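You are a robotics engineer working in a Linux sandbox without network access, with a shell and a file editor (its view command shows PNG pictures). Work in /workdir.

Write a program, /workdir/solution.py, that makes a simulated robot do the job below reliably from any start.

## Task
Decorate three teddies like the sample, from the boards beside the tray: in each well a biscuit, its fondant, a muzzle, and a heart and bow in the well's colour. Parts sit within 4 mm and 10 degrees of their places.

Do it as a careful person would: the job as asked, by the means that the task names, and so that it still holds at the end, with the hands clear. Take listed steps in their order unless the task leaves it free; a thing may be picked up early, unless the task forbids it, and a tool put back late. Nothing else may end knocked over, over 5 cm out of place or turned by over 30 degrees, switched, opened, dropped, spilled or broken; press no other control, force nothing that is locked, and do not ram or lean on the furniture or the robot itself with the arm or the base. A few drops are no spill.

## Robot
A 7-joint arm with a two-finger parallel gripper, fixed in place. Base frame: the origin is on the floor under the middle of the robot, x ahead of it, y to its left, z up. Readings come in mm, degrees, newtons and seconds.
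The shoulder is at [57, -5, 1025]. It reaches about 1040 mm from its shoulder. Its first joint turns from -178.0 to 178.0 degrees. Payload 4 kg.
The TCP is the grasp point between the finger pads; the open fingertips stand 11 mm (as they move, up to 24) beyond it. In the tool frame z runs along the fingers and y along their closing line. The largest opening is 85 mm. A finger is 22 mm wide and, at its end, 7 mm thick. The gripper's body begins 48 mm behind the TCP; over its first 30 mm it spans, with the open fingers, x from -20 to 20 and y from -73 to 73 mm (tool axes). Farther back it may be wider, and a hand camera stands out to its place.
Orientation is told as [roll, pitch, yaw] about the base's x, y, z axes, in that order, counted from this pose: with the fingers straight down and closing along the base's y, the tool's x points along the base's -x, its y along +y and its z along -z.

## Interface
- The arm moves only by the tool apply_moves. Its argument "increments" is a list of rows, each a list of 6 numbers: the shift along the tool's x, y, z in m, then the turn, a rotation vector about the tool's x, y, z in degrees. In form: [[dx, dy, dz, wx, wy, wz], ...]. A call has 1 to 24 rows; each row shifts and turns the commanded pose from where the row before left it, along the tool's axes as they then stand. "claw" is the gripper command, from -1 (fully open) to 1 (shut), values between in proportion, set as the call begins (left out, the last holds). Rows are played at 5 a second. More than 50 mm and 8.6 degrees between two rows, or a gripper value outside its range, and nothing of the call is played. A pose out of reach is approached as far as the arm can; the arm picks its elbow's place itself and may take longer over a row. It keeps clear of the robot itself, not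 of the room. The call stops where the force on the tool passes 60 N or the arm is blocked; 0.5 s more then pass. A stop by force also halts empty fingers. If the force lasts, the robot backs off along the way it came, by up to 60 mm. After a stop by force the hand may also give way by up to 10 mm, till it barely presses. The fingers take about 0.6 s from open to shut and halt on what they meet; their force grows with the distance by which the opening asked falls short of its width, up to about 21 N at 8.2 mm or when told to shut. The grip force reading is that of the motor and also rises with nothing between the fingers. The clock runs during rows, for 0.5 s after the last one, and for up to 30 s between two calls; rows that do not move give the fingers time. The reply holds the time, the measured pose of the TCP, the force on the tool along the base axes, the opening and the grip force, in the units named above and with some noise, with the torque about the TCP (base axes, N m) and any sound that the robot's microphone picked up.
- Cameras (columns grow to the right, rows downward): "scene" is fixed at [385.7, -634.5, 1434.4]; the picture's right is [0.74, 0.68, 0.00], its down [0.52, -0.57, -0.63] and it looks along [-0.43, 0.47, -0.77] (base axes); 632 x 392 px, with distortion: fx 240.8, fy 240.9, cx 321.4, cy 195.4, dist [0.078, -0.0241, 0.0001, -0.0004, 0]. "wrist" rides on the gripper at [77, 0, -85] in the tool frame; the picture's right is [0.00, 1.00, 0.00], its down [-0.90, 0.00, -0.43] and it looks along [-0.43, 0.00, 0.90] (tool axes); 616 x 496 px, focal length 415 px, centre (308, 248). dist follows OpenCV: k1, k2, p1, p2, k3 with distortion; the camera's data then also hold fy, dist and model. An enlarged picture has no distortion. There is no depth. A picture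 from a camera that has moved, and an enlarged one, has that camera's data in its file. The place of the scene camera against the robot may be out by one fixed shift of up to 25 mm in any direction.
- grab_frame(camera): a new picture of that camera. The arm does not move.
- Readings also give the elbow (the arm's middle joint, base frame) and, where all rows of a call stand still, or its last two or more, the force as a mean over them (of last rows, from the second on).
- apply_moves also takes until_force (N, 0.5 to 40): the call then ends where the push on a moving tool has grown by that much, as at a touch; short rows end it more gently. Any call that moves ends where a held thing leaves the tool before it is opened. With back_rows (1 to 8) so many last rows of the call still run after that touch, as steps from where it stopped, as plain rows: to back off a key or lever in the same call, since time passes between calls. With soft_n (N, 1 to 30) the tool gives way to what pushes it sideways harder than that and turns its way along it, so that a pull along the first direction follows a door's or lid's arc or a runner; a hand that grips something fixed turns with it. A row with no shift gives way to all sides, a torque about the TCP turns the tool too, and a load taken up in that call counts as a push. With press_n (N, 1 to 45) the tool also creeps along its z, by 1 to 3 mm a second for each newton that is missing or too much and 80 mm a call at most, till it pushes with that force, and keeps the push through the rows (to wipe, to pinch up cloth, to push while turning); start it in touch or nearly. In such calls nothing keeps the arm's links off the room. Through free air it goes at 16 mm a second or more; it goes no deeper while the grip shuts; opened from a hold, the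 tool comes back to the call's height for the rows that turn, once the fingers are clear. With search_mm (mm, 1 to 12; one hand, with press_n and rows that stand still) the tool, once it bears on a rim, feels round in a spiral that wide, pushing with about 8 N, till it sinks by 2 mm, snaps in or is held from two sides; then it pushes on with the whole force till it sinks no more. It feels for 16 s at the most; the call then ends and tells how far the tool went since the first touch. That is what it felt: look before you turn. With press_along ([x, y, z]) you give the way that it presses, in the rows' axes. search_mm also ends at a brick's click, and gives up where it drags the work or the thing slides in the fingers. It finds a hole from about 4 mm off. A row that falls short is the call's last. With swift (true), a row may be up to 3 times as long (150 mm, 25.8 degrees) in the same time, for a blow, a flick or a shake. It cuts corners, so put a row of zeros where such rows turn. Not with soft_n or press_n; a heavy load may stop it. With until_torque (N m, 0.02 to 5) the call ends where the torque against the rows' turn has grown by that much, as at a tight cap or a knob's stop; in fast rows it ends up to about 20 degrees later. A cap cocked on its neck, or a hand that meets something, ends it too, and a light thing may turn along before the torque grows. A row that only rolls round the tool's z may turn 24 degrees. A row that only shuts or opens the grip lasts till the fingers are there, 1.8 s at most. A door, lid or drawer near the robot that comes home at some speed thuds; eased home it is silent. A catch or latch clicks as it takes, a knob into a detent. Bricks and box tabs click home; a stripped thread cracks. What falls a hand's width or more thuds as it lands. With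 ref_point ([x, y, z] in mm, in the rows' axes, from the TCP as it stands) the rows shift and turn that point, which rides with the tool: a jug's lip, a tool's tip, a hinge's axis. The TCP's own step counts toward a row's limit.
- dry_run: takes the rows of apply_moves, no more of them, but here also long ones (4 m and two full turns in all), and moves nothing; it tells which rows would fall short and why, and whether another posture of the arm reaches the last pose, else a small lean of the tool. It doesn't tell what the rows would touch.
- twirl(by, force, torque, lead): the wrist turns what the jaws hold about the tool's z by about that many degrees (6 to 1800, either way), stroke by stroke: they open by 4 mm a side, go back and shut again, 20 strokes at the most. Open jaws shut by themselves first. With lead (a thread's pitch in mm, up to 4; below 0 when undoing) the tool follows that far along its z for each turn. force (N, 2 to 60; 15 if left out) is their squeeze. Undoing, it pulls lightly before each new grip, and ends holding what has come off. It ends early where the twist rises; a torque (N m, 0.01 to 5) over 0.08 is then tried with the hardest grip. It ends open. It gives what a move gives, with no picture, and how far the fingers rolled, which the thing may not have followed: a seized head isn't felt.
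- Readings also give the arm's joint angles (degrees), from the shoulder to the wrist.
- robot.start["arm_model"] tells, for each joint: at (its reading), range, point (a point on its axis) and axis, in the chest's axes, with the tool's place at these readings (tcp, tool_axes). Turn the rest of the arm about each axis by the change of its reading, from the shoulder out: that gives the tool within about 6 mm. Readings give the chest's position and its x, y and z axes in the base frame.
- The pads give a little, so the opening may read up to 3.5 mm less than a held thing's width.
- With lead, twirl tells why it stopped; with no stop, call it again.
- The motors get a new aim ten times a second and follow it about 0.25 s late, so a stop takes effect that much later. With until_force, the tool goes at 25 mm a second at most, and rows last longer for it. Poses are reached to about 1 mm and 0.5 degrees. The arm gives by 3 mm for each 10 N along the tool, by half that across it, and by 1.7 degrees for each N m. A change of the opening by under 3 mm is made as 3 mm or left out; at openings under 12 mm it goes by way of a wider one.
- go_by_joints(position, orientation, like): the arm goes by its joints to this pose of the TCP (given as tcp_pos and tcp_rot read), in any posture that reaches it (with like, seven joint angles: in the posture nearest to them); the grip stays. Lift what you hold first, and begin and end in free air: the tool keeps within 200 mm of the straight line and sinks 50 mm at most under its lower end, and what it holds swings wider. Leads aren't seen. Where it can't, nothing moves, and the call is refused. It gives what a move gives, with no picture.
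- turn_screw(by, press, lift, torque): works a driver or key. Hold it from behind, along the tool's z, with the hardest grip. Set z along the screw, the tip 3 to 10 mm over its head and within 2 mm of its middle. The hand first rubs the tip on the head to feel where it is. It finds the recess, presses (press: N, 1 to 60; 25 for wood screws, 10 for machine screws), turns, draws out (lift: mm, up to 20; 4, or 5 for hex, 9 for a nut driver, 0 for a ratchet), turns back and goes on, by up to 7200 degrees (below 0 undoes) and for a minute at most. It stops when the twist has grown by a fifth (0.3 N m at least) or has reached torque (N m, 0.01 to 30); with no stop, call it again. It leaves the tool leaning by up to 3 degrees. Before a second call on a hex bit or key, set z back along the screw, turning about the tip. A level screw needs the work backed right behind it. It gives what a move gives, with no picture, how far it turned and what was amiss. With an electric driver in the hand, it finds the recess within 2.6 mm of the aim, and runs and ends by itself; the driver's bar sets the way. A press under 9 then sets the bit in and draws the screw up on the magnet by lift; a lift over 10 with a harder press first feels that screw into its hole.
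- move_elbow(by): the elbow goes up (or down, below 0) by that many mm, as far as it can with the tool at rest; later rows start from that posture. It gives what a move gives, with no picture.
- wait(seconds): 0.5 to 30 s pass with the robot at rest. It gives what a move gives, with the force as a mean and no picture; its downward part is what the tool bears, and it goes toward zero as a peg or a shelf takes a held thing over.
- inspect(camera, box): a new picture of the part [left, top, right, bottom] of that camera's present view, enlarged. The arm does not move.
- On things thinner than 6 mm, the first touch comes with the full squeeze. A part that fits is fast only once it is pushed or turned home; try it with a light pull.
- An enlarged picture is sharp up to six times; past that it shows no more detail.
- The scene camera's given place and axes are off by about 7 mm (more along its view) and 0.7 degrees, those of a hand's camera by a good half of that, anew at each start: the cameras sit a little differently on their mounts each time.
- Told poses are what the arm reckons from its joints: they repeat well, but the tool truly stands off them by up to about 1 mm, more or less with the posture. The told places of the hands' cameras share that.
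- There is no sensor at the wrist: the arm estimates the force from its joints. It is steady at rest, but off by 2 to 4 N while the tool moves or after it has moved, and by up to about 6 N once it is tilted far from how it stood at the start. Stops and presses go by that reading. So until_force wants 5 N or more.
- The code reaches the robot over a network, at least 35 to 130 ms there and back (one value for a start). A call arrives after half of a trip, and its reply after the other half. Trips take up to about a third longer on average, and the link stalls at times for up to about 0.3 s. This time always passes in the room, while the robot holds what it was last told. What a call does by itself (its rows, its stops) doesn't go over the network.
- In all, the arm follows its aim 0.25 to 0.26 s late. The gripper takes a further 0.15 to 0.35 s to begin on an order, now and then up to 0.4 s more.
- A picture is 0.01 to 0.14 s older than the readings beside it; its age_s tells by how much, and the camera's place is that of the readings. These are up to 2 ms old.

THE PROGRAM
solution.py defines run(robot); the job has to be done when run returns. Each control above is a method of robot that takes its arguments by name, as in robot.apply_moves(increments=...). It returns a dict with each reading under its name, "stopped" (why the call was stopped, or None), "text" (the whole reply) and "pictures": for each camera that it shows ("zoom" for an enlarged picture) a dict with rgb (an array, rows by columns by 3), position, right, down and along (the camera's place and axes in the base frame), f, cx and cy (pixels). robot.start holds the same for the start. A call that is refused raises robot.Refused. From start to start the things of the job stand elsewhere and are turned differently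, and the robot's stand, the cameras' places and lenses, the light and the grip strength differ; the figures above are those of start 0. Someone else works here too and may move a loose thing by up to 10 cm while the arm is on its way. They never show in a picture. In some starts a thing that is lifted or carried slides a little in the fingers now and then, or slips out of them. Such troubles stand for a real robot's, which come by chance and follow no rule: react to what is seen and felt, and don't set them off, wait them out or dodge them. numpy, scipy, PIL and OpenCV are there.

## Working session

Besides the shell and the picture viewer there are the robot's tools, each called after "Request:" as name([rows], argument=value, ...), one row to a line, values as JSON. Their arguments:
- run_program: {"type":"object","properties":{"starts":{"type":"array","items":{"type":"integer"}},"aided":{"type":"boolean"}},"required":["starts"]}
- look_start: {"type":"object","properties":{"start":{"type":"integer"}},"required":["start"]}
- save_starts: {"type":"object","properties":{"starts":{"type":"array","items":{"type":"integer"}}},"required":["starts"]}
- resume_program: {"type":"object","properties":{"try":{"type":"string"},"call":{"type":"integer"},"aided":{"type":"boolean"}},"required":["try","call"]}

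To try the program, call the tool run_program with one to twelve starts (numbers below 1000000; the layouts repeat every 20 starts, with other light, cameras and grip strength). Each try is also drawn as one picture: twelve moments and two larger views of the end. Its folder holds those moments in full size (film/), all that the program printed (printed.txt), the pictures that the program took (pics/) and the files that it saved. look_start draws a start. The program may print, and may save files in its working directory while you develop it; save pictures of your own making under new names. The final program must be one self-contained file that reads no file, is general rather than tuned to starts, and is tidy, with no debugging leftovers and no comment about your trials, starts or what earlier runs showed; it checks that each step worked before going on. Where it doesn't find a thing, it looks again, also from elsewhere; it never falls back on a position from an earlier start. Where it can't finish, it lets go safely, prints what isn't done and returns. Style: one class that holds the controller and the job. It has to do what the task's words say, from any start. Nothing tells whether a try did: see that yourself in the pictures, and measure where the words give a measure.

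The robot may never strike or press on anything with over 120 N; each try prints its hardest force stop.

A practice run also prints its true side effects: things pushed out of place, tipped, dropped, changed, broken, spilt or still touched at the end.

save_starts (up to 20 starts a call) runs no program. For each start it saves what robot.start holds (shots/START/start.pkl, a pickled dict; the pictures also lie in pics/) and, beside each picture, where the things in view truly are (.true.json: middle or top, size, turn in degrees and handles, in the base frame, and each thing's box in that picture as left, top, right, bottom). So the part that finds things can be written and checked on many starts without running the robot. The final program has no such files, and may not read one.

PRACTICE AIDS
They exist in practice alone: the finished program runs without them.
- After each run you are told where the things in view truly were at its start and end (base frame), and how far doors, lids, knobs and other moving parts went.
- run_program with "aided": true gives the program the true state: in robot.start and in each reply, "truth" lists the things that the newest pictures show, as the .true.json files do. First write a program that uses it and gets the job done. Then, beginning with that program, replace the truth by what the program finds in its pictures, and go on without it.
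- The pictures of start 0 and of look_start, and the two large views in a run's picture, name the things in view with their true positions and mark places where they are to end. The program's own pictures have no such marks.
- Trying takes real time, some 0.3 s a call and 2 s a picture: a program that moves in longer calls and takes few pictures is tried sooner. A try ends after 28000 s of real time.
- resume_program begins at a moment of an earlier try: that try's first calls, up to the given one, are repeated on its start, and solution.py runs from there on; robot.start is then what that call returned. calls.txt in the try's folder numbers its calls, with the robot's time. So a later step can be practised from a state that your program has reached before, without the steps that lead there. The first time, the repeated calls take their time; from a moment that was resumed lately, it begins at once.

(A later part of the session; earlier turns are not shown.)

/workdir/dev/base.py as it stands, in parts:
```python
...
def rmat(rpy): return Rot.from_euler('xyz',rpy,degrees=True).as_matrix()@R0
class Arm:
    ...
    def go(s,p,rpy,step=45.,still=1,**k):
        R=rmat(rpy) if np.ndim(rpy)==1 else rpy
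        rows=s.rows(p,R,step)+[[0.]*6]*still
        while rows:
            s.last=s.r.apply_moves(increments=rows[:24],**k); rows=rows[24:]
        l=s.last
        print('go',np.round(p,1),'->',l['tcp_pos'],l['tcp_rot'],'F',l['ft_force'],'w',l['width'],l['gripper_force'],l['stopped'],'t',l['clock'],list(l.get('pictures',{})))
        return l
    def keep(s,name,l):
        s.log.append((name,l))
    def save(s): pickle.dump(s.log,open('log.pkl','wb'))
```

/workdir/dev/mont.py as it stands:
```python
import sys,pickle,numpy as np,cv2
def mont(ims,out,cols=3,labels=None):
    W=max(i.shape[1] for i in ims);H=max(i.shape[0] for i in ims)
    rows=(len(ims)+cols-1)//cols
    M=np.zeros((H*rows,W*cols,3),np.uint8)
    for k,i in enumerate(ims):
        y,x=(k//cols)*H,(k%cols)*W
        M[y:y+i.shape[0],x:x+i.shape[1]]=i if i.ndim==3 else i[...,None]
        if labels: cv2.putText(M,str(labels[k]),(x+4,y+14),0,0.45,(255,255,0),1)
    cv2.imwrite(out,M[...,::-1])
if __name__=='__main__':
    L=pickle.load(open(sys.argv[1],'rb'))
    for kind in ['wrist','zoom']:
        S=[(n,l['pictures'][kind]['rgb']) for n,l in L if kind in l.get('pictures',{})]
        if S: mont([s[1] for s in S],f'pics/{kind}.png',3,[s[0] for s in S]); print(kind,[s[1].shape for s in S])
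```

View /workdir/pics/wrist.png

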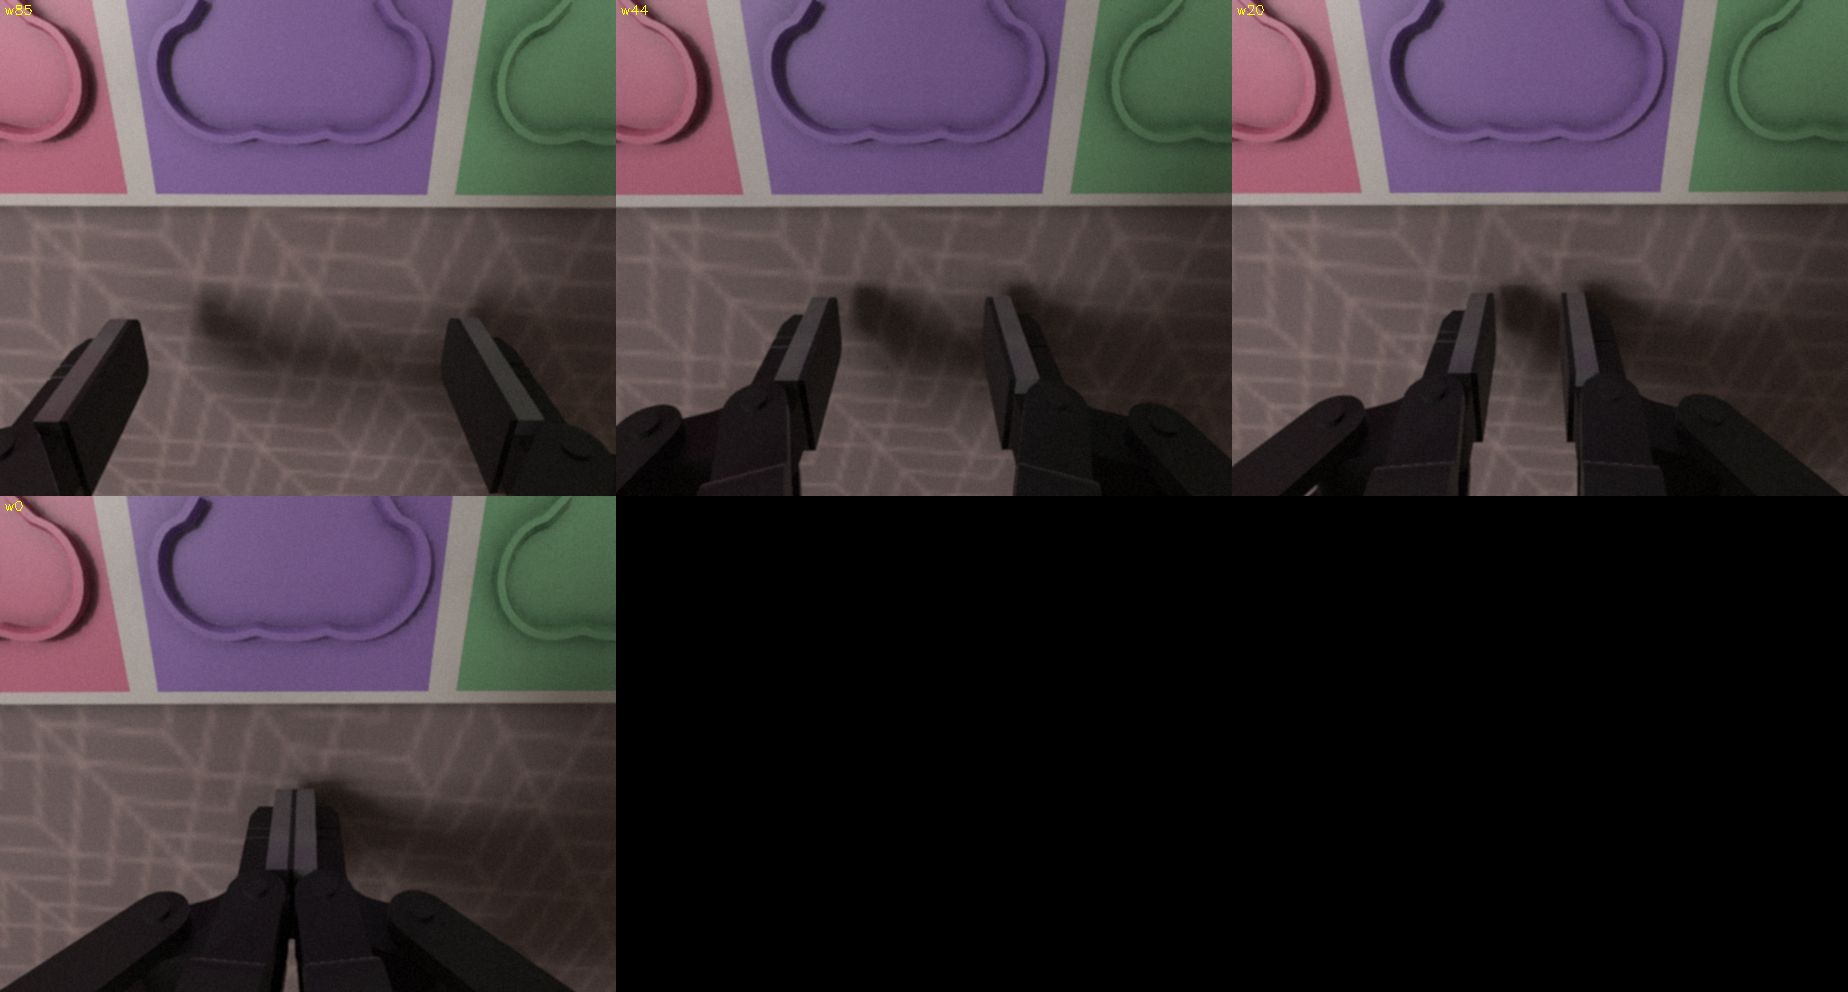

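```bash
cd /workdir; cat > dev/explore3.py <<'E'
TW=[0,12.3,20.4,30.3,44.4,55.2,70.5,85.2]; TZ=[23.7,24.0,23.7,23.3,21.7,19.8,16.0,10.7]
def tip(w): return np.interp(w,TW,TZ)
def Rz(a): return Rot.from_euler('z',a,degrees=True).as_matrix()
def run(robot):
    a=Arm(robot)
    import builtins
    def quiet(*x,**k):
        p=builtins.print; builtins.print=lambda *a,**k:None
        try: return a.go(*x,**k)
        finally: builtins.print=p
    def show(n,l): print(n,l['tcp_pos'],l['tcp_rot'],'F',l['ft_force'],'w',l['width'],l['gripper_force'],l['stopped'],[k for k in l if 'sound' in k or 'hear' in k])
    def pic(n):
        g=robot.grab_frame(camera='wrist'); g['arm']={k:v for k,v in a.last.items() if k!='truth'}; a.keep(n,g); return g['truth']
    T=robot.start['truth']
    tray=[t for t in T if t['name']=='teddy tray'][0]
    def pose(c,yaw,yc,zedge,w,t,sh):
        R=Rz(yaw-90)@rmat([0,t,0])
        pt=np.array([c[0],c[1],0])+Rz(yaw)@[0,yc,0]; pt[2]=zedge
        return pt+R@[sh,0,-tip(w)],R
    claw=lambda w:1-2*w/85
    def job(name,c,yaw,k,off,yc,w,zedge,ztar,t,sh):
        p,R=pose(c,yaw,yc,zedge,w,t,sh)
        quiet(p+[0,0,30],R,claw=claw(w+12)); pic(name+' pre')
        l=quiet(p,R,step=12,still=2); show(name+' down',l)
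        l=quiet(p,R,claw=claw(w-8),still=5); show('  shut',l)
        z0=l['tcp_pos'][2]
        l=quiet(p+[0,0,30],R,step=12); show('  up',l)
        tr=pic(name+' held')
        tc=np.array(tray['centre'])+Rz(tray['yaw'])@[82*k,3+off,0]
        p2,R2=pose(tc,tray['yaw'],yc,0,w,t,sh); p2[2]=z0+ztar-762
        quiet([*p2[:2],p[2]+30],R2); pic(name+' hover')
        l=quiet(p2,R2,step=6,still=2); print('  want',p2.round(1)); show('  set',l)
        l=quiet(p2,R2,claw=claw(w+7),still=5); show('  open',l)
        quiet(p2+[0,0,40],R2,step=12)
        tr=pic(name+' done')
        for x in tr:
            d=Rz(-tray['yaw'])@(np.array(x['centre'])-tray['centre'])
            if abs(d[0]-82*k)<40 and abs(d[1])<50 and x['name']!='teddy tray': print('     ',x['name'],(d[:2]-[82*k,3]).round(1),x['yaw']-tray['yaw'],x['tilt'],x['foot_top_z'])
    quiet([400,450,900],[0,0,-135])
    for k,(c,t,sh,ze) in enumerate([((270,639),0,0,764.5),((324,577),10,3,764),((378,515),20,5,764)]):
        job('bis%d'%k,c,-49,k-1,0,11,43,ze,756.5 if t==0 else 754.5,t,sh)
    for k,(c,t,sh,ze) in enumerate([((675,213),0,0,762),((739,162),8,3,762),((803,111),16,5,762)]):
        job('fon%d'%k,c,-39,k-1,0,11,41,ze,761+(t>0),t,sh)
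    for k,c in enumerate([(251,514),(280,480),(310,446)]):
        job('muz%d'%k,c,-49,k-1,7,0,14,762.7,763.7,0,0)
    for k,c in enumerate([(735,61),(610,161),(673,111)]):
        job('hea%d'%k,c,-39,k-1,-15.4,3,19,762.7,763.7,0,0)
    for k,c in enumerate([(623,112),(685,62),(748,12)]):
        job('bow%d'%k,c,-39,k-1,22.5,0,21,762.7,763.7,0,0)
    quiet([502,356,870],[0,25.5,-134],claw=-1); pic('end')
    a.save()
E
cat dev/base.py dev/explore3.py > solution.py
```

```text
(no output)
```

Request:
run_program(starts=[7], aided=true)

```text
start 7: the program ran to its end; ended at 254 s after 183 calls; force stops 0; side effects: none; picture: runs/006_start7/film.png
truly, at the start (base frame, mm): teddy tray middle [525.0, 380.0, 754.0], turned -44.0 degrees; bare teddy biscuit middle [270.0, 639.0, 765.0], turned -49.0 degrees; fondant teddy cover middle [675.0, 213.0, 764.0], turned -39.0 degrees; sugar muzzle middle [251.0, 514.0, 764.0], turned -49.0 degrees; tummy heart middle [735.0, 61.0, 764.0], turned -39.0 degrees; bare teddy biscuit middle [324.0, 577.0, 765.0], turned -49.0 degrees; fondant teddy cover middle [739.0, 162.0, 764.0], turned -39.0 degrees; sugar muzzle middle [280.0, 480.0, 764.0], turned -49.0 degrees; tummy heart middle [610.0, 161.0, 764.0], turned -39.0 degrees; bare teddy biscuit middle [378.0, 515.0, 765.0], turned -49.0 degrees; fondant teddy cover middle [803.0, 111.0, 764.0], turned -39.0 degrees; sugar muzzle middle [310.0, 446.0, 764.0], turned -49.0 degrees; tummy heart middle [673.0, 111.0, 764.0], turned -39.0 degrees; sample teddy middle [200.0, 575.0, 763.0], turned -49.0 degrees; biscuit board middle [285.0, 543.0, 756.0], turned -49.0 degrees; fondant bear middle [380.0, 685.0, 758.0]
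truly, at the end (base frame, mm): teddy tray middle [526.0, 380.0, 754.0], turned -44.0 degrees; bare teddy biscuit middle [469.0, 438.0, 762.0], turned -43.0 degrees; fondant teddy cover middle [674.0, 216.0, 764.0], turned -35.0 degrees; sugar muzzle middle [472.0, 442.0, 767.0], turned -43.0 degrees; sugar bow middle [487.0, 457.0, 766.0], turned -45.0 degrees; bare teddy biscuit middle [529.0, 383.0, 758.0], turned -44.0 degrees; fondant teddy cover middle [529.0, 383.0, 763.0], turned -44.0 degrees; sugar muzzle middle [532.0, 386.0, 767.0], turned -44.0 degrees; tummy heart middle [518.0, 372.0, 767.0], turned -44.0 degrees; bare teddy biscuit middle [581.0, 325.0, 762.0], turned -45.0 degrees; fondant teddy cover middle [800.0, 113.0, 764.0], turned -37.0 degrees; sugar muzzle middle [588.0, 327.0, 767.0], turned -44.0 degrees; tummy heart middle [575.0, 315.0, 767.0], turned -44.0 degrees; sugar bow middle [603.0, 345.0, 763.0], turned -43.0 degrees; rolling pin middle [714.0, 416.0, 763.0], turned 170.0 degrees; biscuit board middle [285.0, 543.0, 756.0], turned -49.0 degrees
truly, parts that move: pink gift box lid turns from 0 (shut) to 125 (open) degrees: -0 at the start, -0 to -0 on the way, -0 at the end; kitchen scale tare button slides from 0 (shut) to 2 (open) mm: -0 at the start, -0 to -0 on the way, -0 at the end
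, 112.6, 787.8] [0.0, -0.1, -129.4] F [0.0, -0.4, 0.9] w 16.8 25.4 None []
  up [672.9, 112.1, 817.9] [0.1, 0.0, -129.4] F [0.4, -1.3, -1.1] w 16.8 25.4 None []
  want [577.5 316.3 789.5]
  set [576.8, 315.6, 790.8] [0.0, 0.0, -134.4] F [0.9, -1.1, 1.4] w 16.8 25.3 None []
  open [576.9, 315.7, 789.9] [0.0, 0.0, -134.4] F [-0.7, 0.3, -0.8] w 26.1 0.0 None []
      bare teddy biscuit [-3.5 -3.7] -2.0 0 [759.0, 765.0]
      sugar muzzle [0.9 3.3] 0.0 0 [765.0, 770.0]
      tummy heart [ -0.2 -14.3] -1.0 0 [765.0, 769.0]
bow0 down [621.1, 111.0, 787.5] [0.1, 0.1, -129.2] F [0.0, -0.2, -0.1] w 33.3 0.0 None []
  shut [621.2, 111.1, 787.9] [0.1, 0.1, -129.2] F [0.1, -0.2, -0.3] w 16.8 20.9 None []
  up [621.5, 111.1, 817.0] [0.1, 0.1, -129.2] F [-0.1, -0.7, -0.4] w 16.8 21.1 None []
  want [483.7 455.3 789.6]
  set [483.4, 455.3, 790.3] [-0.1, -0.1, -134.0] F [1.5, -0.3, 1.9] w 16.8 22.1 None []
  open [483.4, 455.2, 790.0] [-0.1, -0.1, -134.5] F [1.4, -0.1, 0.1] w 27.9 0.1 None []
      bare teddy biscuit [ 1.4 -0.2] 1.0 7 [754.0, 770.0]
      sugar muzzle [0.8 4.8] 1.0 7 [763.0, 771.0]
      sugar bow [ 1.2 26. ] -1.0 7 [762.0, 769.0]
bow1 down [682.8, 61.1, 787.6] [0.1, 0.0, -129.5] F [1.8, -0.7, -0.6] w 32.7 0.0 None []
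  shut [682.9, 60.9, 787.8] [0.1, 0.0, -129.5] F [2.0, -1.8, -0.2] w 13.2 0.4 None []
  up [682.3, 61.3, 817.6] [0.1, 0.0, -129.4] F [1.5, -1.8, -0.7] w 12.9 0.2 None []
  want [542.7 398.3 789.5]
  set [542.3, 397.9, 789.6] [-0.1, -0.3, -134.4] F [1.0, -0.2, 0.7] w 12.9 0.1 None []
  open [542.2, 397.9, 789.7] [0.4, 0.0, -134.4] F [0.9, -0.4, 0.8] w 27.9 0.1 None []
      bare teddy biscuit [0.8 1.9] 0.0 0 [755.0, 761.0]
      fondant teddy cover [0.8 1.9] 0.0 0 [761.0, 764.0]
      sugar muzzle [0.9 6.2] 0.0 0 [764.0, 769.0]
      tummy heart [  0.5 -13.6] 0.0 0 [764.0, 769.0]
bow2 down [744.8, 10.3, 787.3] [0.1, -0.1, -129.5] F [1.5, 0.1, -0.2] w 32.7 0.0 None []
  shut [744.9, 10.3, 787.7] [0.1, -0.1, -129.5] F [1.3, 0.1, -0.1] w 17.7 23.6 None []
  up [744.8, 10.2, 817.5] [0.1, -0.1, -129.5] F [0.6, -0.9, 0.2] w 17.7 23.9 None []
  want [601.7 341.4 789.4]
  set [600.6, 340.7, 790.1] [0.1, -0.1, -134.3] F [1.8, -0.9, 0.1] w 17.7 24.0 None []
  open [600.5, 340.7, 790.1] [0.1, -0.1, -134.3] F [1.7, -0.7, -0.3] w 27.9 0.0 None []
      bare teddy biscuit [-3.5 -3.7] -1.0 0 [759.0, 765.0]
      sugar muzzle [0.1 2.6] 0.0 0 [765.0, 770.0]
      tummy heart [ -0.9 -15. ] 0.0 0 [765.0, 769.0]
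      sugar bow [-1.6 26. ] 1.0 71 [757.0, 769.0]
```

```bash
cd /workdir; cat runs/006_start7/printed.txt | cut -c1-170 | grep -v ' up '
```

```text
bis0 down [278.3, 645.8, 785.8] [0.2, -0.1, -139.0] F [1.0, -0.2, -0.7] w 55.2 0.0 None []
  shut [278.7, 646.1, 786.6] [0.1, 0.0, -139.0] F [0.9, -0.5, 1.7] w 41.1 25.6 None []
  want [475.7 447.  781.1]
  set [475.9, 446.7, 783.0] [0.0, 0.2, -134.3] F [0.8, -1.5, 3.5] w 41.1 25.7 None []
  open [475.2, 446.6, 780.9] [0.0, 0.2, -134.3] F [1.2, -0.8, -0.3] w 50.1 0.0 None []
      bare teddy biscuit [ 1.4 -0.2] 0.0 1 [758.0, 766.0]
bis1 down [332.0, 582.8, 785.6] [0.1, 9.9, -139.2] F [0.5, -0.3, 0.1] w 54.9 0.1 None []
  shut [331.8, 583.5, 786.7] [-0.1, 10.2, -139.2] F [0.7, -0.5, 4.2] w 41.7 26.0 None []
  want [534.1 389.5 779.2]
  set [533.9, 389.7, 781.3] [0.2, 10.1, -134.2] F [0.5, 0.1, 3.5] w 40.8 24.2 None []
  open [533.5, 389.4, 779.3] [0.2, 10.1, -134.2] F [1.3, 0.3, 0.5] w 50.1 0.0 None []
      bare teddy biscuit [0.8 0.5] 0.0 0 [755.0, 761.0]
bis2 down [384.0, 520.1, 785.1] [0.0, 19.8, -139.3] F [0.6, 0.4, -0.4] w 54.9 0.1 None []
  shut [384.3, 520.4, 785.5] [0.2, 20.0, -139.2] F [1.6, 0.3, -1.1] w 40.8 25.6 None []
  want [591.8 331.1 778. ]
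  set [591.4, 331.4, 783.4] [-0.2, 20.2, -134.3] F [0.1, -0.7, 6.6] w 40.8 25.4 None []
  open [591.6, 331.4, 783.4] [0.4, 20.0, -134.1] F [1.2, 0.1, -0.3] w 50.1 0.0 None []
      bare teddy biscuit [-0.7 -2.3] -2.0 0 [759.0, 765.0]
fon0 down [681.0, 220.1, 784.8] [0.2, 0.0, -129.2] F [0.2, -0.1, -0.4] w 52.8 0.0 None []
  shut [681.2, 220.4, 785.7] [0.2, 0.1, -129.2] F [0.2, 0.0, 1.7] w 33.3 0.5 None []
  want [475.7 447.  784.7]
  set [476.0, 446.4, 787.3] [0.3, 0.2, -133.9] F [0.7, -0.8, 5.4] w 33.3 0.3 None []
  open [476.1, 446.4, 787.5] [0.3, 0.1, -133.9] F [1.0, 0.4, 0.3] w 48.0 0.2 None []
      bare teddy biscuit [0.7 0.5] 0.0 1 [758.0, 766.0]
fon1 down [744.8, 168.9, 784.1] [0.2, 8.0, -129.1] F [0.9, 0.7, -0.6] w 53.1 0.0 None []
  shut [744.8, 168.6, 785.7] [0.2, 8.1, -129.1] F [1.1, 0.1, 1.6] w 36.3 16.1 None []
  want [534.7 390.  785.7]
  set [533.6, 389.3, 785.1] [0.3, 8.0, -133.9] F [-0.2, 0.5, 0.5] w 36.3 15.9 None []
  open [533.7, 389.3, 785.2] [0.3, 8.0, -133.9] F [-0.2, 0.5, 0.5] w 48.3 0.1 None []
      bare teddy biscuit [0.8 1.9] 0.0 0 [755.0, 761.0]
      fondant teddy cover [0.8 1.9] 0.0 0 [761.0, 764.0]
fon2 down [807.6, 116.5, 785.7] [0.2, 16.1, -129.1] F [1.1, -0.3, -0.9] w 53.1 0.2 None []
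  shut [807.2, 116.0, 787.4] [0.1, 16.1, -129.1] F [1.6, -0.3, 3.8] w 33.6 0.5 None []
  want [592.8 332.2 787.4]
  set [593.0, 331.1, 789.5] [0.0, 16.0, -134.3] F [1.4, 0.3, 1.7] w 33.6 0.6 None []
  open [591.7, 331.3, 787.3] [0.0, 16.0, -134.3] F [1.9, -0.3, -1.1] w 48.3 0.0 None []
      bare teddy biscuit [-3.5 -3.7] -2.0 0 [759.0, 765.0]
muz0 down [251.3, 514.0, 785.9] [0.2, -0.1, -139.2] F [0.9, -1.0, -0.9] w 26.4 0.1 None []
  shut [251.3, 514.1, 786.1] [0.2, -0.1, -139.2] F [0.8, -1.0, -0.8] w 11.7 24.0 None []
  want [473.  444.2 787.8]
  set [472.8, 443.4, 788.6] [0.1, 0.0, -134.3] F [0.4, -1.2, 3.4] w 11.7 24.4 None []
  open [472.8, 443.5, 788.4] [0.1, 0.0, -134.3] F [1.2, -0.2, 3.2] w 21.3 0.1 None []
      bare teddy biscuit [0.7 0.5] 0.0 1 [758.0, 766.0]
      sugar muzzle [1.5 5.5] 0.0 1 [765.0, 770.0]
muz1 down [279.3, 480.0, 786.1] [0.2, -0.2, -139.1] F [0.4, -1.0, -0.6] w 26.4 0.0 None []
  shut [280.0, 479.8, 786.3] [0.1, -0.2, -139.1] F [0.3, -0.6, -0.3] w 11.7 25.2 None []
  want [531.9 387.2 788. ]
  set [531.0, 386.6, 788.5] [0.0, 0.0, -134.2] F [1.2, -1.2, 0.7] w 11.7 25.0 None []
  open [531.0, 386.6, 788.5] [0.0, 0.0, -134.2] F [1.4, -1.1, 0.2] w 21.3 0.0 None []
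      bare teddy biscuit [0.8 1.9] 0.0 0 [755.0, 761.0]
      fondant teddy cover [0.8 1.9] 0.0 0 [761.0, 764.0]
      sugar muzzle [0.9 6.2] 0.0 0 [764.0, 769.0]
muz2 down [309.3, 446.1, 786.3] [0.1, 0.0, -139.0] F [0.2, -0.3, 0.0] w 26.4 0.1 None []
  shut [309.3, 446.1, 786.4] [0.1, 0.1, -139.0] F [0.4, -0.3, -0.2] w 11.1 24.8 None []
  want [590.9 330.2 788.1]
  set [590.4, 329.7, 789.2] [-0.1, 0.2, -134.1] F [1.4, -0.6, 2.2] w 11.1 25.1 None []
  open [590.1, 328.9, 789.1] [0.1, -0.3, -134.1] F [1.7, -0.8, 0.1] w 20.7 0.0 None []
      bare teddy biscuit [-2.8 -3. ] -2.0 0 [759.0, 765.0]
      sugar muzzle [0.9 3.3] 0.0 0 [765.0, 770.0]
hea0 down [734.6, 61.9, 787.5] [-0.1, -0.1, -129.5] F [1.7, -0.1, -0.6] w 30.9 0.0 None []
  shut [735.2, 61.5, 789.7] [0.1, 0.0, -129.5] F [1.5, -0.8, 2.5] w 11.1 0.5 None []
  want [459.5 430.2 791.4]
  set [459.2, 430.0, 791.1] [-0.1, -0.2, -134.1] F [1.2, -0.9, 0.9] w 10.8 0.0 None []
  open [459.2, 430.0, 791.1] [-0.1, -0.2, -134.1] F [1.0, -1.0, 0.6] w 26.1 0.0 None []
      bare teddy biscuit [0.7 0.5] 0.0 1 [758.0, 766.0]
      sugar muzzle [1.5 5.5] 0.0 1 [765.0, 770.0]
hea1 down [610.3, 162.1, 787.0] [0.2, 0.0, -129.2] F [0.7, -0.1, 0.2] w 30.9 0.1 None []
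  shut [610.3, 162.1, 787.1] [0.2, 0.0, -129.2] F [0.7, -0.2, 0.1] w 15.6 20.6 None []
  want [518.5 373.2 788.8]
  set [517.9, 372.9, 789.1] [0.0, 0.0, -134.3] F [0.9, -0.4, 0.6] w 15.6 20.3 None []
  open [517.8, 372.9, 789.1] [0.0, 0.0, -134.3] F [0.7, -0.1, 0.4] w 25.5 0.0 None []
      bare teddy biscuit [0.8 1.9] 0.0 0 [755.0, 761.0]
      fondant teddy cover [0.8 1.9] 0.0 0 [761.0, 764.0]
      sugar muzzle [0.9 6.2] 0.0 0 [764.0, 769.0]
      tummy heart [  0.5 -13.6] 0.0 0 [764.0, 769.0]
hea2 down [672.7, 112.6, 787.4] [0.0, -0.1, -129.4] F [0.3, -0.5, 0.9] w 30.9 0.0 None []
  shut [672.7, 112.6, 787.8] [0.0, -0.1, -129.4] F [0.0, -0.4, 0.9] w 16.8 25.4 None []
  want [577.5 316.3 789.5]
  set [576.8, 315.6, 790.8] [0.0, 0.0, -134.4] F [0.9, -1.1, 1.4] w 16.8 25.3 None []
  open [576.9, 315.7, 789.9] [0.0, 0.0, -134.4] F [-0.7, 0.3, -0.8] w 26.1 0.0 None []
      bare teddy biscuit [-3.5 -3.7] -2.0 0 [759.0, 765.0]
      sugar muzzle [0.9 3.3] 0.0 0 [765.0, 770.0]
      tummy heart [ -0.2 -14.3] -1.0 0 [765.0, 769.0]
bow0 down [621.1, 111.0, 787.5] [0.1, 0.1, -129.2] F [0.0, -0.2, -0.1] w 33.3 0.0 None []
  shut [621.2, 111.1, 787.9] [0.1, 0.1, -129.2] F [0.1, -0.2, -0.3] w 16.8 20.9 None []
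  want [483.7 455.3 789.6]
  set [483.4, 455.3, 790.3] [-0.1, -0.1, -134.0] F [1.5, -0.3, 1.9] w 16.8 22.1 None []
  open [483.4, 455.2, 790.0] [-0.1, -0.1, -134.5] F [1.4, -0.1, 0.1] w 27.9 0.1 None []
      bare teddy biscuit [ 1.4 -0.2] 1.0 7 [754.0, 770.0]
      sugar muzzle [0.8 4.8] 1.0 7 [763.0, 771.0]
      sugar bow [ 1.2 26. ] -1.0 7 [762.0, 769.0]
bow1 down [682.8, 61.1, 787.6] [0.1, 0.0, -129.5] F [1.8, -0.7, -0.6] w 32.7 0.0 None []
  shut [682.9, 60.9, 787.8] [0.1, 0.0, -129.5] F [2.0, -1.8, -0.2] w 13.2 0.4 None []
  want [542.7 398.3 789.5]
  set [542.3, 397.9, 789.6] [-0.1, -0.3, -134.4] F [1.0, -0.2, 0.7] w 12.9 0.1 None []
  open [542.2, 397.9, 789.7] [0.4, 0.0, -134.4] F [0.9, -0.4, 0.8] w 27.9 0.1 None []
      bare teddy biscuit [0.8 1.9] 0.0 0 [755.0, 761.0]
      fondant teddy cover [0.8 1.9] 0.0 0 [761.0, 764.0]
      sugar muzzle [0.9 6.2] 0.0 0 [764.0, 769.0]
      tummy heart [  0.5 -13.6] 0.0 0 [764.0, 769.0]
bow2 down [744.8, 10.3, 787.3] [0.1, -0.1, -129.5] F [1.5, 0.1, -0.2] w 32.7 0.0 None []
  shut [744.9, 10.3, 787.7] [0.1, -0.1, -129.5] F [1.3, 0.1, -0.1] w 17.7 23.6 None []
  want [601.7 341.4 789.4]
  set [600.6, 340.7, 790.1] [0.1, -0.1, -134.3] F [1.8, -0.9, 0.1] w 17.7 24.0 None []
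  open [600.5, 340.7, 790.1] [0.1, -0.1, -134.3] F [1.7, -0.7, -0.3] w 27.9 0.0 None []
      bare teddy biscuit [-3.5 -3.7] -1.0 0 [759.0, 765.0]
      sugar muzzle [0.1 2.6] 0.0 0 [765.0, 770.0]
      tummy heart [ -0.9 -15. ] 0.0 0 [765.0, 769.0]
      sugar bow [-1.6 26. ] 1.0 71 [757.0, 769.0]
```

View /workdir/runs/006_start7/film.png

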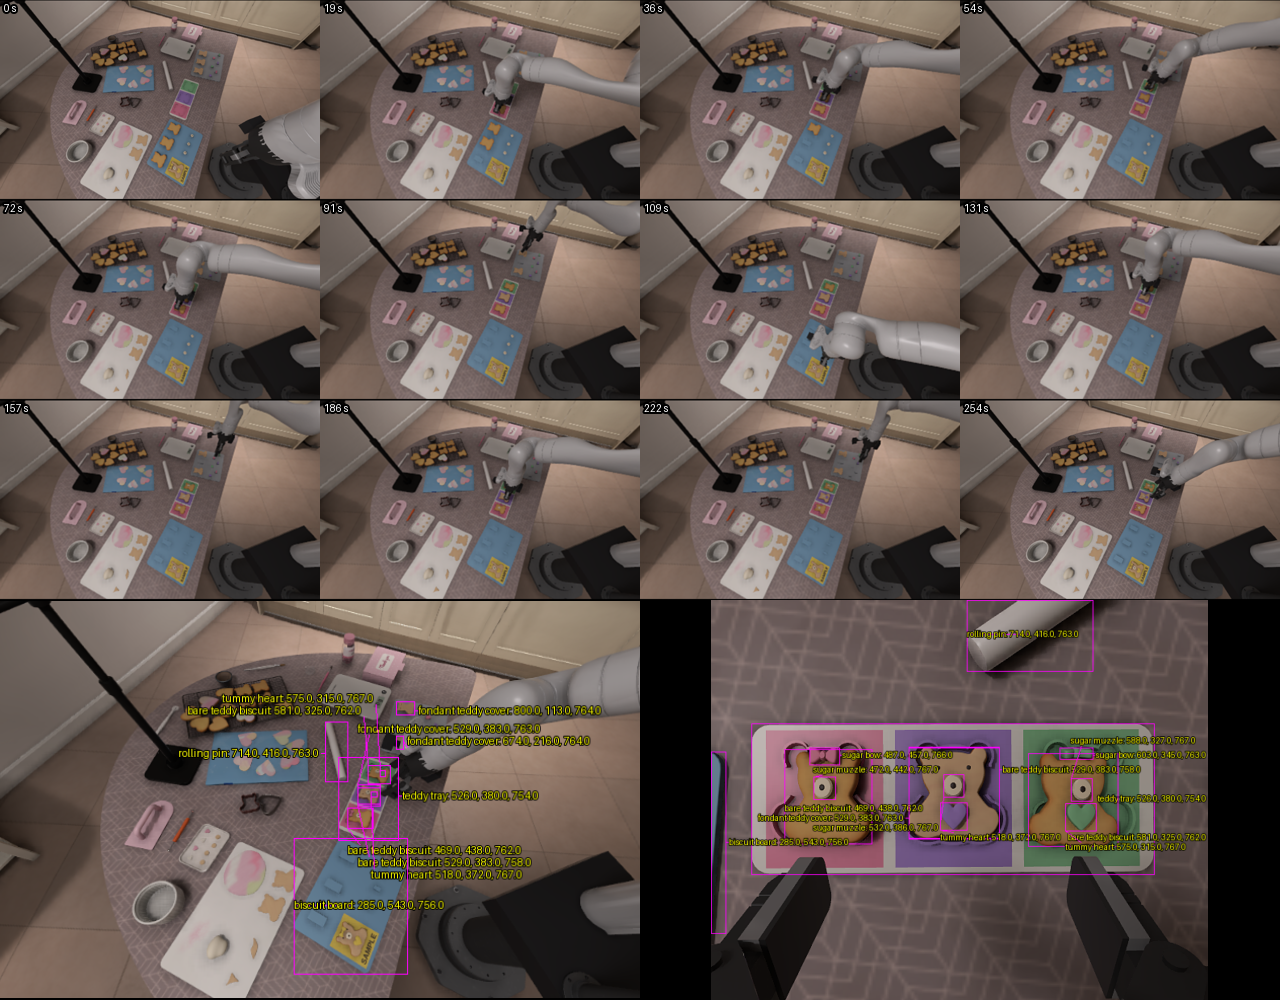

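```bash
cd /workdir; cat >> dev/base.py <<'E'
TW=[0,12.3,20.4,30.3,44.4,55.2,70.5,85.2]; TZ=[23.7,24.0,23.7,23.3,21.7,19.8,16.0,10.7]
def tip(w): return np.interp(w,TW,TZ)
def Rz(a): return Rot.from_euler('z',a,degrees=True).as_matrix()
claw=lambda w:1-2*w/85
class Dev(Arm):
    def q(s,*x,**k):
        import builtins
        p=builtins.print; builtins.print=lambda *a,**k:None
        try: return s.go(*x,**k)
        finally: builtins.print=p
    def pic(s,n,box=None):
        g=s.r.grab_frame(camera='wrist') if box is None else s.r.inspect(camera='wrist',box=box)
        g['arm']={k:v for k,v in s.last.items() if k!='truth'}; s.keep(n,g); return g.get('truth')
    def cam_at(s,xy,yaw,h,pitch=0,z=762,**k):
        R=Rz(yaw)@rmat([0,pitch,0])
        along=R@np.array([-0.431,0,0.9025]); c=np.array([xy[0],xy[1],z])-along*h
        return s.q(c-R@np.array([77,0,-85.]),R,still=2,**k)
    def touch(s,n=24,d=1.0,f=6):
        l=s.r.apply_moves(increments=[[*(s.R.T@[0,0,-d/1000]),0,0,0]]*n,until_force=f)
        s.p=np.array([s.p[0],s.p[1],l['tcp_pos'][2]]) if l['stopped'] else s.p-[0,0,n*d]
        s.last=l; return l
def show(n,l): print(n,l['tcp_pos'],'F',l['ft_force'],'w',l['width'],l['gripper_force'],(l['stopped'] or '')[:60])
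E
cat > dev/explore4.py <<'E'
def run(robot):
    a=Dev(robot)
    T=robot.start['truth']
    get=lambda n:[t for t in T if t['name']==n]
    tray=get('teddy tray')[0]; c=np.array(tray['centre'],float); y=tray['yaw']
    a.q([c[0],c[1],950],[0,0,y-90])
    T=T+a.pic('first')
    for dy,h,pt in [(0,230,25.5),(0,230,0),(60,230,10),(120,230,0),(-60,230,10),(-120,230,0),(0,300,25.5)]:
        a.cam_at(c,y-90+dy,h,pt,754); a.pic('tray')
    for k in (-1,0,1):
        a.cam_at(c+Rz(y)@[85*k,0,0],y-90,200,25.5,754); a.pic('well',[308-135,248-109,308+135,248+109])
    p=c+Rz(y)@[0,-85,0]
    a.q([p[0],p[1],790],[0,0,y-90],claw=claw(20),still=4); show('table',a.touch()); a.q([p[0],p[1],810],[0,0,y-90])
    p=c+Rz(y)@[0,0,0]
    a.q([p[0],p[1],810],[0,0,y-90]);a.q([p[0],p[1],790],[0,0,y-90]); show('well',a.touch()); a.q([p[0],p[1],900],[0,0,y-90],claw=-1)
    a.cam_at(c+Rz(y)@[-290,0,0],y-90,300,25.5); T=a.pic('bb')
    b=get('biscuit board')[0]; B=np.array(b['centre'],float); yb=b['yaw']
    s=get('sample teddy')[0]['centre']; bis=get('bare teddy biscuit'); mz=get('sugar muzzle')
    def zoom(n,c,yaw,z,half):
        for pt in (25.5,0):
            a.cam_at(c,yaw-90,190,pt,z); a.pic(n+str(pt),[308-int(half*1.242),248-half,308+int(half*1.242),248+half])
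    zoom('sample',s,yb,764,105); zoom('bis',bis[1]['centre'],yb,768,90); zoom('muz',mz[1]['centre'],yb,767,42)
    p=B+Rz(yb)@[45,-5,0]
    a.q([p[0],p[1],820],[0,0,yb-90],claw=claw(20),still=4);a.q([p[0],p[1],795],[0,0,yb-90]); show('bb',a.touch()); a.q([p[0],p[1],900],[0,0,yb-90],claw=-1)
    a.cam_at(c+Rz(y)@[290,0,0],y-90,300,25.5); T=a.pic('db')
    b=get('drying board')[0]; B=np.array(b['centre'],float); yb=b['yaw']
    zoom('fon',get('fondant teddy cover')[0]['centre'],yb,765,90); zoom('heart',get('tummy heart')[2]['centre'],yb,766,42); zoom('bow',get('sugar bow')[0]['centre'],yb,766,42)
    p=B+Rz(yb)@[40,0,0]
    a.q([p[0],p[1],820],[0,0,yb-90],claw=claw(20),still=4);a.q([p[0],p[1],795],[0,0,yb-90]); show('db',a.touch()); a.q([p[0],p[1],900],[0,0,yb-90],claw=-1)
    print('truth' in a.last, len(a.last.get('truth',[])))
    a.save()
E
cat dev/base.py dev/explore4.py > solution.py
```

```text
(no output)
```

Request:
run_program(starts=[19,15], aided=true)

```text
start 19: the program crashed; ended at 50 s after 32 calls; force stops 0; side effects: none; picture: runs/007_start19/film.png
truly, at the start (base frame, mm): teddy tray middle [473.0, 365.0, 754.0], turned -41.0 degrees; bare teddy biscuit middle [189.0, 629.0, 765.0], turned -39.0 degrees; fondant teddy cover middle [667.0, 170.0, 764.0], turned -50.0 degrees; sugar muzzle middle [192.0, 502.0, 764.0], turned -39.0 degrees; bare teddy biscuit middle [253.0, 577.0, 765.0], turned -39.0 degrees; fondant teddy cover middle [720.0, 108.0, 764.0], turned -50.0 degrees; sugar muzzle middle [226.0, 473.0, 764.0], turned -39.0 degrees; bare teddy biscuit middle [316.0, 525.0, 765.0], turned -39.0 degrees; fondant teddy cover middle [773.0, 45.0, 764.0], turned -50.0 degrees; sugar muzzle middle [261.0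, 445.0, 764.0], turned -39.0 degrees; biscuit board middle [220.0, 537.0, 756.0], turned -39.0 degrees; sample teddy middle [131.0, 554.0, 763.0], turned -39.0 degrees
truly, at the end (base frame, mm): teddy tray middle [473.0, 365.0, 754.0], turned -41.0 degrees; bare teddy biscuit middle [189.0, 629.0, 765.0], turned -39.0 degrees; fondant teddy cover middle [667.0, 170.0, 764.0], turned -50.0 degrees; sugar muzzle middle [192.0, 502.0, 764.0], turned -39.0 degrees; bare teddy biscuit middle [253.0, 577.0, 765.0], turned -39.0 degrees; fondant teddy cover middle [720.0, 108.0, 764.0], turned -50.0 degrees; sugar muzzle middle [226.0, 473.0, 764.0], turned -39.0 degrees; bare teddy biscuit middle [316.0, 525.0, 765.0], turned -39.0 degrees; fondant teddy cover middle [773.0, 45.0, 764.0], turned -50.0 degrees; sugar muzzle middle [261.0, 445.0, 764.0], turned -39.0 degrees; rolling pin middle [679.0, 381.0, 763.0], turned 170.0 degrees; biscuit board middle [220.0, 537.0, 756.0], turned -39.0 degrees; heart cutter middle [566.0, 635.0, 760.0], turned -45.0 degrees; fondant heart middle [692.0, 534.0, 759.0]; fondant bear middle [344.0, 649.0, 758.0]; fondant heart middle [740.0, 492.0, 759.0]
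table [357.9, 428.2, 831.6] F [-0.5, -3.5, -0.4] w 19.7 0.1 
well [374.8, 346.4, 812.8] F [1.5, -2.6, 0.3] w 19.7 0.0 
Traceback (most recent call last):
  File "solution.py", line 69, in run
    s=get('sample teddy')[0]['centre']; bis=get('bare teddy biscuit'); mz=get('sugar muzzle')
      ~~~~~~~~~~~~~~~~~~~^^^
IndexError: list index out of range

start 15: the program crashed; ended at 47 s after 32 calls; force stops 0; side effects: none; picture: runs/007_start15/film.png
truly, at the start (base frame, mm): teddy tray middle [430.0, 360.0, 754.0], turned -45.0 degrees; bare teddy biscuit middle [195.0, 643.0, 765.0], turned -45.0 degrees; fondant teddy cover middle [616.0, 216.0, 764.0], turned -45.0 degrees; sugar muzzle middle [185.0, 517.0, 764.0], turned -45.0 degrees; tummy heart middle [658.0, 57.0, 764.0], turned -45.0 degrees; sugar bow middle [552.0, 121.0, 765.0], turned -45.0 degrees; bare teddy biscuit middle [253.0, 585.0, 765.0], turned -45.0 degrees; fondant teddy cover middle [674.0, 158.0, 764.0], turned -45.0 degrees; sugar muzzle middle [216.0, 485.0, 764.0], turned -45.0 degrees; tummy heart middle [545.0, 170.0, 764.0], turned -45.0 degrees; sugar bow middle [609.0, 64.0, 765.0], turned -45.0 degrees; bare teddy biscuit middle [311.0, 528.0, 765.0], turned -45.0 degrees; fondant teddy cover middle [732.0, 100.0, 764.0], turned -45.0 degrees; sugar muzzle middle [248.0, 453.0, 764.0], turned -45.0 degrees; tummy heart middle [602.0, 114.0, 764.0], turned -45.0 degrees; sugar bow middle [666.0, 8.0, 764.0], turned -45.0 degrees
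truly, at the end (base frame, mm): teddy tray middle [430.0, 360.0, 754.0], turned -45.0 degrees; bare teddy biscuit middle [195.0, 643.0, 765.0], turned -45.0 degrees; fondant teddy cover middle [616.0, 216.0, 764.0], turned -45.0 degrees; sugar muzzle middle [185.0, 517.0, 764.0], turned -45.0 degrees; tummy heart middle [658.0, 57.0, 764.0], turned -45.0 degrees; bare teddy biscuit middle [253.0, 585.0, 765.0], turned -45.0 degrees; fondant teddy cover middle [674.0, 158.0, 764.0], turned -45.0 degrees; sugar muzzle middle [216.0, 485.0, 764.0], turned -45.0 degrees; bare teddy biscuit middle [311.0, 528.0, 765.0], turned -45.0 degrees; fondant teddy cover middle [732.0, 100.0, 764.0], turned -45.0 degrees; sugar muzzle middle [248.0, 453.0, 764.0], turned -45.0 degrees; tummy heart middle [602.0, 114.0, 764.0], turned -45.0 degrees; sugar bow middle [666.0, 8.0, 764.0], turned -45.0 degrees; rolling pin middle [643.0, 416.0, 763.0], turned 170.0 degrees; biscuit board middle [216.0, 549.0, 756.0], turned -45.0 degrees; drying board middle [637.0, 121.0, 756.0], turned -45.0 degrees
table [310.6, 406.2, 829.6] F [-0.6, -0.1, -0.3] w 20.5 0.1 
well [339.5, 327.6, 812.0] F [-0.3, -0.1, -0.4] w 20.5 0.0 
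Traceback (most recent call last):
  File "solution.py", line 68, in run
    b=get('biscuit board')[0]; B=np.array(b['centre'],float); yb=b['yaw']
      ~~~~~~~~~~~~~~~~~~~~^^^
IndexError: list index out of range
```

```bash
cd /workdir; python3 - <<'E'
s=open('dev/base.py').read()
s=s.replace("""        try: return s.go(*x,**k)
        finally: builtins.print=p
""","""        try: l=s.go(*x,**k)
        finally: builtins.print=p
        if np.linalg.norm(s.p-l['tcp_pos'])>8 or 'out of reach' in l['text']:
            print('SHORT',s.p.round(),l['tcp_pos'],l['joint angles'],l['stopped'],l['text'].splitlines()[9:11],[k for k in l if k not in s.r.start])
            s.p=np.array(l['tcp_pos'],float); s.R=rmat(l['tcp_rot'])
        return l
""")
open('dev/base.py','w').write(s)
s=open('dev/explore4.py').read()
s=s.replace("[(0,230,25.5),(0,230,0),(60,230,10),(120,230,0),(-60,230,10),(-120,230,0),(0,300,25.5)]","[(0,230,25.5),(0,230,0),(60,230,10),(110,230,0),(0,260,10),(-60,230,10),(-110,230,0),(0,300,25.5)]")
open('dev/explore4.py','w').write(s)
E
cat dev/base.py dev/explore4.py > solution.py
```

```text
(no output)
```

Request:
run_program(starts=[19,15], aided=true)

```text
start 19: the program ran to its end; ended at 98 s after 67 calls; force stops 0; side effects: none; picture: runs/008_start19/film.png
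truly, at the start (base frame, mm): teddy tray middle [473.0, 365.0, 754.0], turned -41.0 degrees; bare teddy biscuit middle [189.0, 629.0, 765.0], turned -39.0 degrees; fondant teddy cover middle [667.0, 170.0, 764.0], turned -50.0 degrees; sugar muzzle middle [192.0, 502.0, 764.0], turned -39.0 degrees; bare teddy biscuit middle [253.0, 577.0, 765.0], turned -39.0 degrees; fondant teddy cover middle [720.0, 108.0, 764.0], turned -50.0 degrees; sugar muzzle middle [226.0, 473.0, 764.0], turned -39.0 degrees; bare teddy biscuit middle [316.0, 525.0, 765.0], turned -39.0 degrees; fondant teddy cover middle [773.0, 45.0, 764.0], turned -50.0 degrees; sugar muzzle middle [261.0, 445.0, 764.0], turned -39.0 degrees; biscuit board middle [220.0, 537.0, 756.0], turned -39.0 degrees; sample teddy middle [131.0, 554.0, 763.0], turned -39.0 degrees
truly, at the end (base frame, mm): teddy tray middle [473.0, 365.0, 754.0], turned -41.0 degrees; bare teddy biscuit middle [189.0, 629.0, 765.0], turned -39.0 degrees; fondant teddy cover middle [667.0, 170.0, 764.0], turned -50.0 degrees; tummy heart middle [697.0, 9.0, 764.0], turned -50.0 degrees; sugar bow middle [597.0, 81.0, 765.0], turned -50.0 degrees; bare teddy biscuit middle [253.0, 577.0, 765.0], turned -39.0 degrees; fondant teddy cover middle [720.0, 108.0, 764.0], turned -50.0 degrees; tummy heart middle [594.0, 131.0, 764.0], turned -50.0 degrees; sugar bow middle [648.0, 20.0, 765.0], turned -50.0 degrees; bare teddy biscuit middle [316.0, 525.0, 765.0], turned -39.0 degrees; fondant teddy cover middle [773.0, 45.0, 764.0], turned -50.0 degrees; tummy heart middle [645.0, 70.0, 764.0], turned -50.0 degrees; sugar bow middle [700.0, -41.0, 764.0], turned -50.0 degrees; drying board middle [681.0, 74.0, 756.0], turned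 -50.0 degrees; kitchen scale middle [879.0, 217.0, 759.0], turned -45.0 degrees; pink gift box lid middle [981.0, 54.0, 787.0], turned to -0.0 degrees (shut 0.0, open 125.0)
truly, parts that move: pink gift box lid turns from 0 (shut) to 125 (open) degrees: -0 at the start, -0 to -0 on the way, -0 at the end; kitchen scale tare button slides from 0 (shut) to 2 (open) mm: -0 at the start, -0 to -0 on the way, -0 at the end
table [417.8, 300.6, 774.3] F [-0.6, -1.6, 1.1] w 19.7 0.0 stopped in row 20: the force on the tool changed by as much 
well [474.2, 364.7, 779.3] F [1.3, -1.0, 1.7] w 19.7 0.0 stopped in row 15: the force on the tool changed by as much 
bb [252.9, 504.7, 779.2] F [0.1, -0.3, 3.3] w 19.7 0.0 stopped in row 19: the force on the tool changed by as much 
db [705.7, 42.3, 779.3] F [0.9, -0.6, 0.8] w 20.3 0.5 stopped in row 23: the force on the tool changed by as much 
True 16

start 15: the program crashed; ended at 49 s after 33 calls; force stops 0; side effects: none; picture: runs/008_start15/film.png
truly, at the start (base frame, mm): teddy tray middle [430.0, 360.0, 754.0], turned -45.0 degrees; bare teddy biscuit middle [195.0, 643.0, 765.0], turned -45.0 degrees; fondant teddy cover middle [616.0, 216.0, 764.0], turned -45.0 degrees; sugar muzzle middle [185.0, 517.0, 764.0], turned -45.0 degrees; tummy heart middle [658.0, 57.0, 764.0], turned -45.0 degrees; sugar bow middle [552.0, 121.0, 765.0], turned -45.0 degrees; bare teddy biscuit middle [253.0, 585.0, 765.0], turned -45.0 degrees; fondant teddy cover middle [674.0, 158.0, 764.0], turned -45.0 degrees; sugar muzzle middle [216.0, 485.0, 764.0], turned -45.0 degrees; tummy heart middle [545.0, 170.0, 764.0], turned -45.0 degrees; sugar bow middle [609.0, 64.0, 765.0], turned -45.0 degrees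; bare teddy biscuit middle [311.0, 528.0, 765.0], turned -45.0 degrees; fondant teddy cover middle [732.0, 100.0, 764.0], turned -45.0 degrees; sugar muzzle middle [248.0, 453.0, 764.0], turned -45.0 degrees; tummy heart middle [602.0, 114.0, 764.0], turned -45.0 degrees; sugar bow middle [666.0, 8.0, 764.0], turned -45.0 degrees
truly, at the end (base frame, mm): teddy tray middle [430.0, 360.0, 754.0], turned -45.0 degrees; bare teddy biscuit middle [195.0, 643.0, 765.0], turned -45.0 degrees; fondant teddy cover middle [616.0, 216.0, 764.0], turned -45.0 degrees; sugar muzzle middle [185.0, 517.0, 764.0], turned -45.0 degrees; tummy heart middle [658.0, 57.0, 764.0], turned -45.0 degrees; sugar bow middle [552.0, 121.0, 765.0], turned -45.0 degrees; bare teddy biscuit middle [253.0, 585.0, 765.0], turned -45.0 degrees; fondant teddy cover middle [674.0, 158.0, 764.0], turned -45.0 degrees; sugar muzzle middle [216.0, 485.0, 764.0], turned -45.0 degrees; tummy heart middle [545.0, 170.0, 764.0], turned -45.0 degrees; sugar bow middle [609.0, 64.0, 765.0], turned -45.0 degrees; bare teddy biscuit middle [311.0, 528.0, 765.0], turned -45.0 degrees; fondant teddy cover middle [732.0, 100.0, 764.0], turned -45.0 degrees; sugar muzzle middle [248.0, 453.0, 764.0], turned -45.0 degrees; tummy heart middle [602.0, 114.0, 764.0], turned -45.0 degrees; sugar bow middle [666.0, 8.0, 764.0], turned -45.0 degrees
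table [371.0, 299.3, 773.6] F [-1.2, -1.3, -0.8] w 20.5 0.1 stopped in row 21: the force on the tool changed by as much 
well [431.1, 359.6, 778.3] F [-1.3, 0.3, 1.0] w 20.5 0.0 stopped in row 15: the force on the tool changed by as much 
Traceback (most recent call last):
  File "solution.py", line 72, in run
    b=get('biscuit board')[0]; B=np.array(b['centre'],float); yb=b['yaw']
      ~~~~~~~~~~~~~~~~~~~~^^^
IndexError: list index out of range
```

```bash
cd /workdir; python3 - <<'E'
import pickle,sys
sys.path.insert(0,'dev')
from mont import mont
L=pickle.load(open('runs/008_start19/log.pkl','rb'))
S=[(n,l['pictures']['zoom']['rgb']) for n,l in L if 'zoom' in l['pictures'] and n.endswith('25.5') or n=='well'][2:]
S+=[(n,l['pictures']['zoom']['rgb']) for n,l in L if n in('bow0','muz0')]
mont([s[1] for s in S],'pics/zoom.png',3,[s[0] for s in S])
print([n for n,l in L])
E
```

```text
['first', 'tray', 'tray', 'tray', 'tray', 'tray', 'tray', 'tray', 'tray', 'well', 'well', 'well', 'bb', 'sample25.5', 'sample0', 'bis25.5', 'bis0', 'muz25.5', 'muz0', 'db', 'fon25.5', 'fon0', 'heart25.5', 'heart0', 'bow25.5', 'bow0']
```

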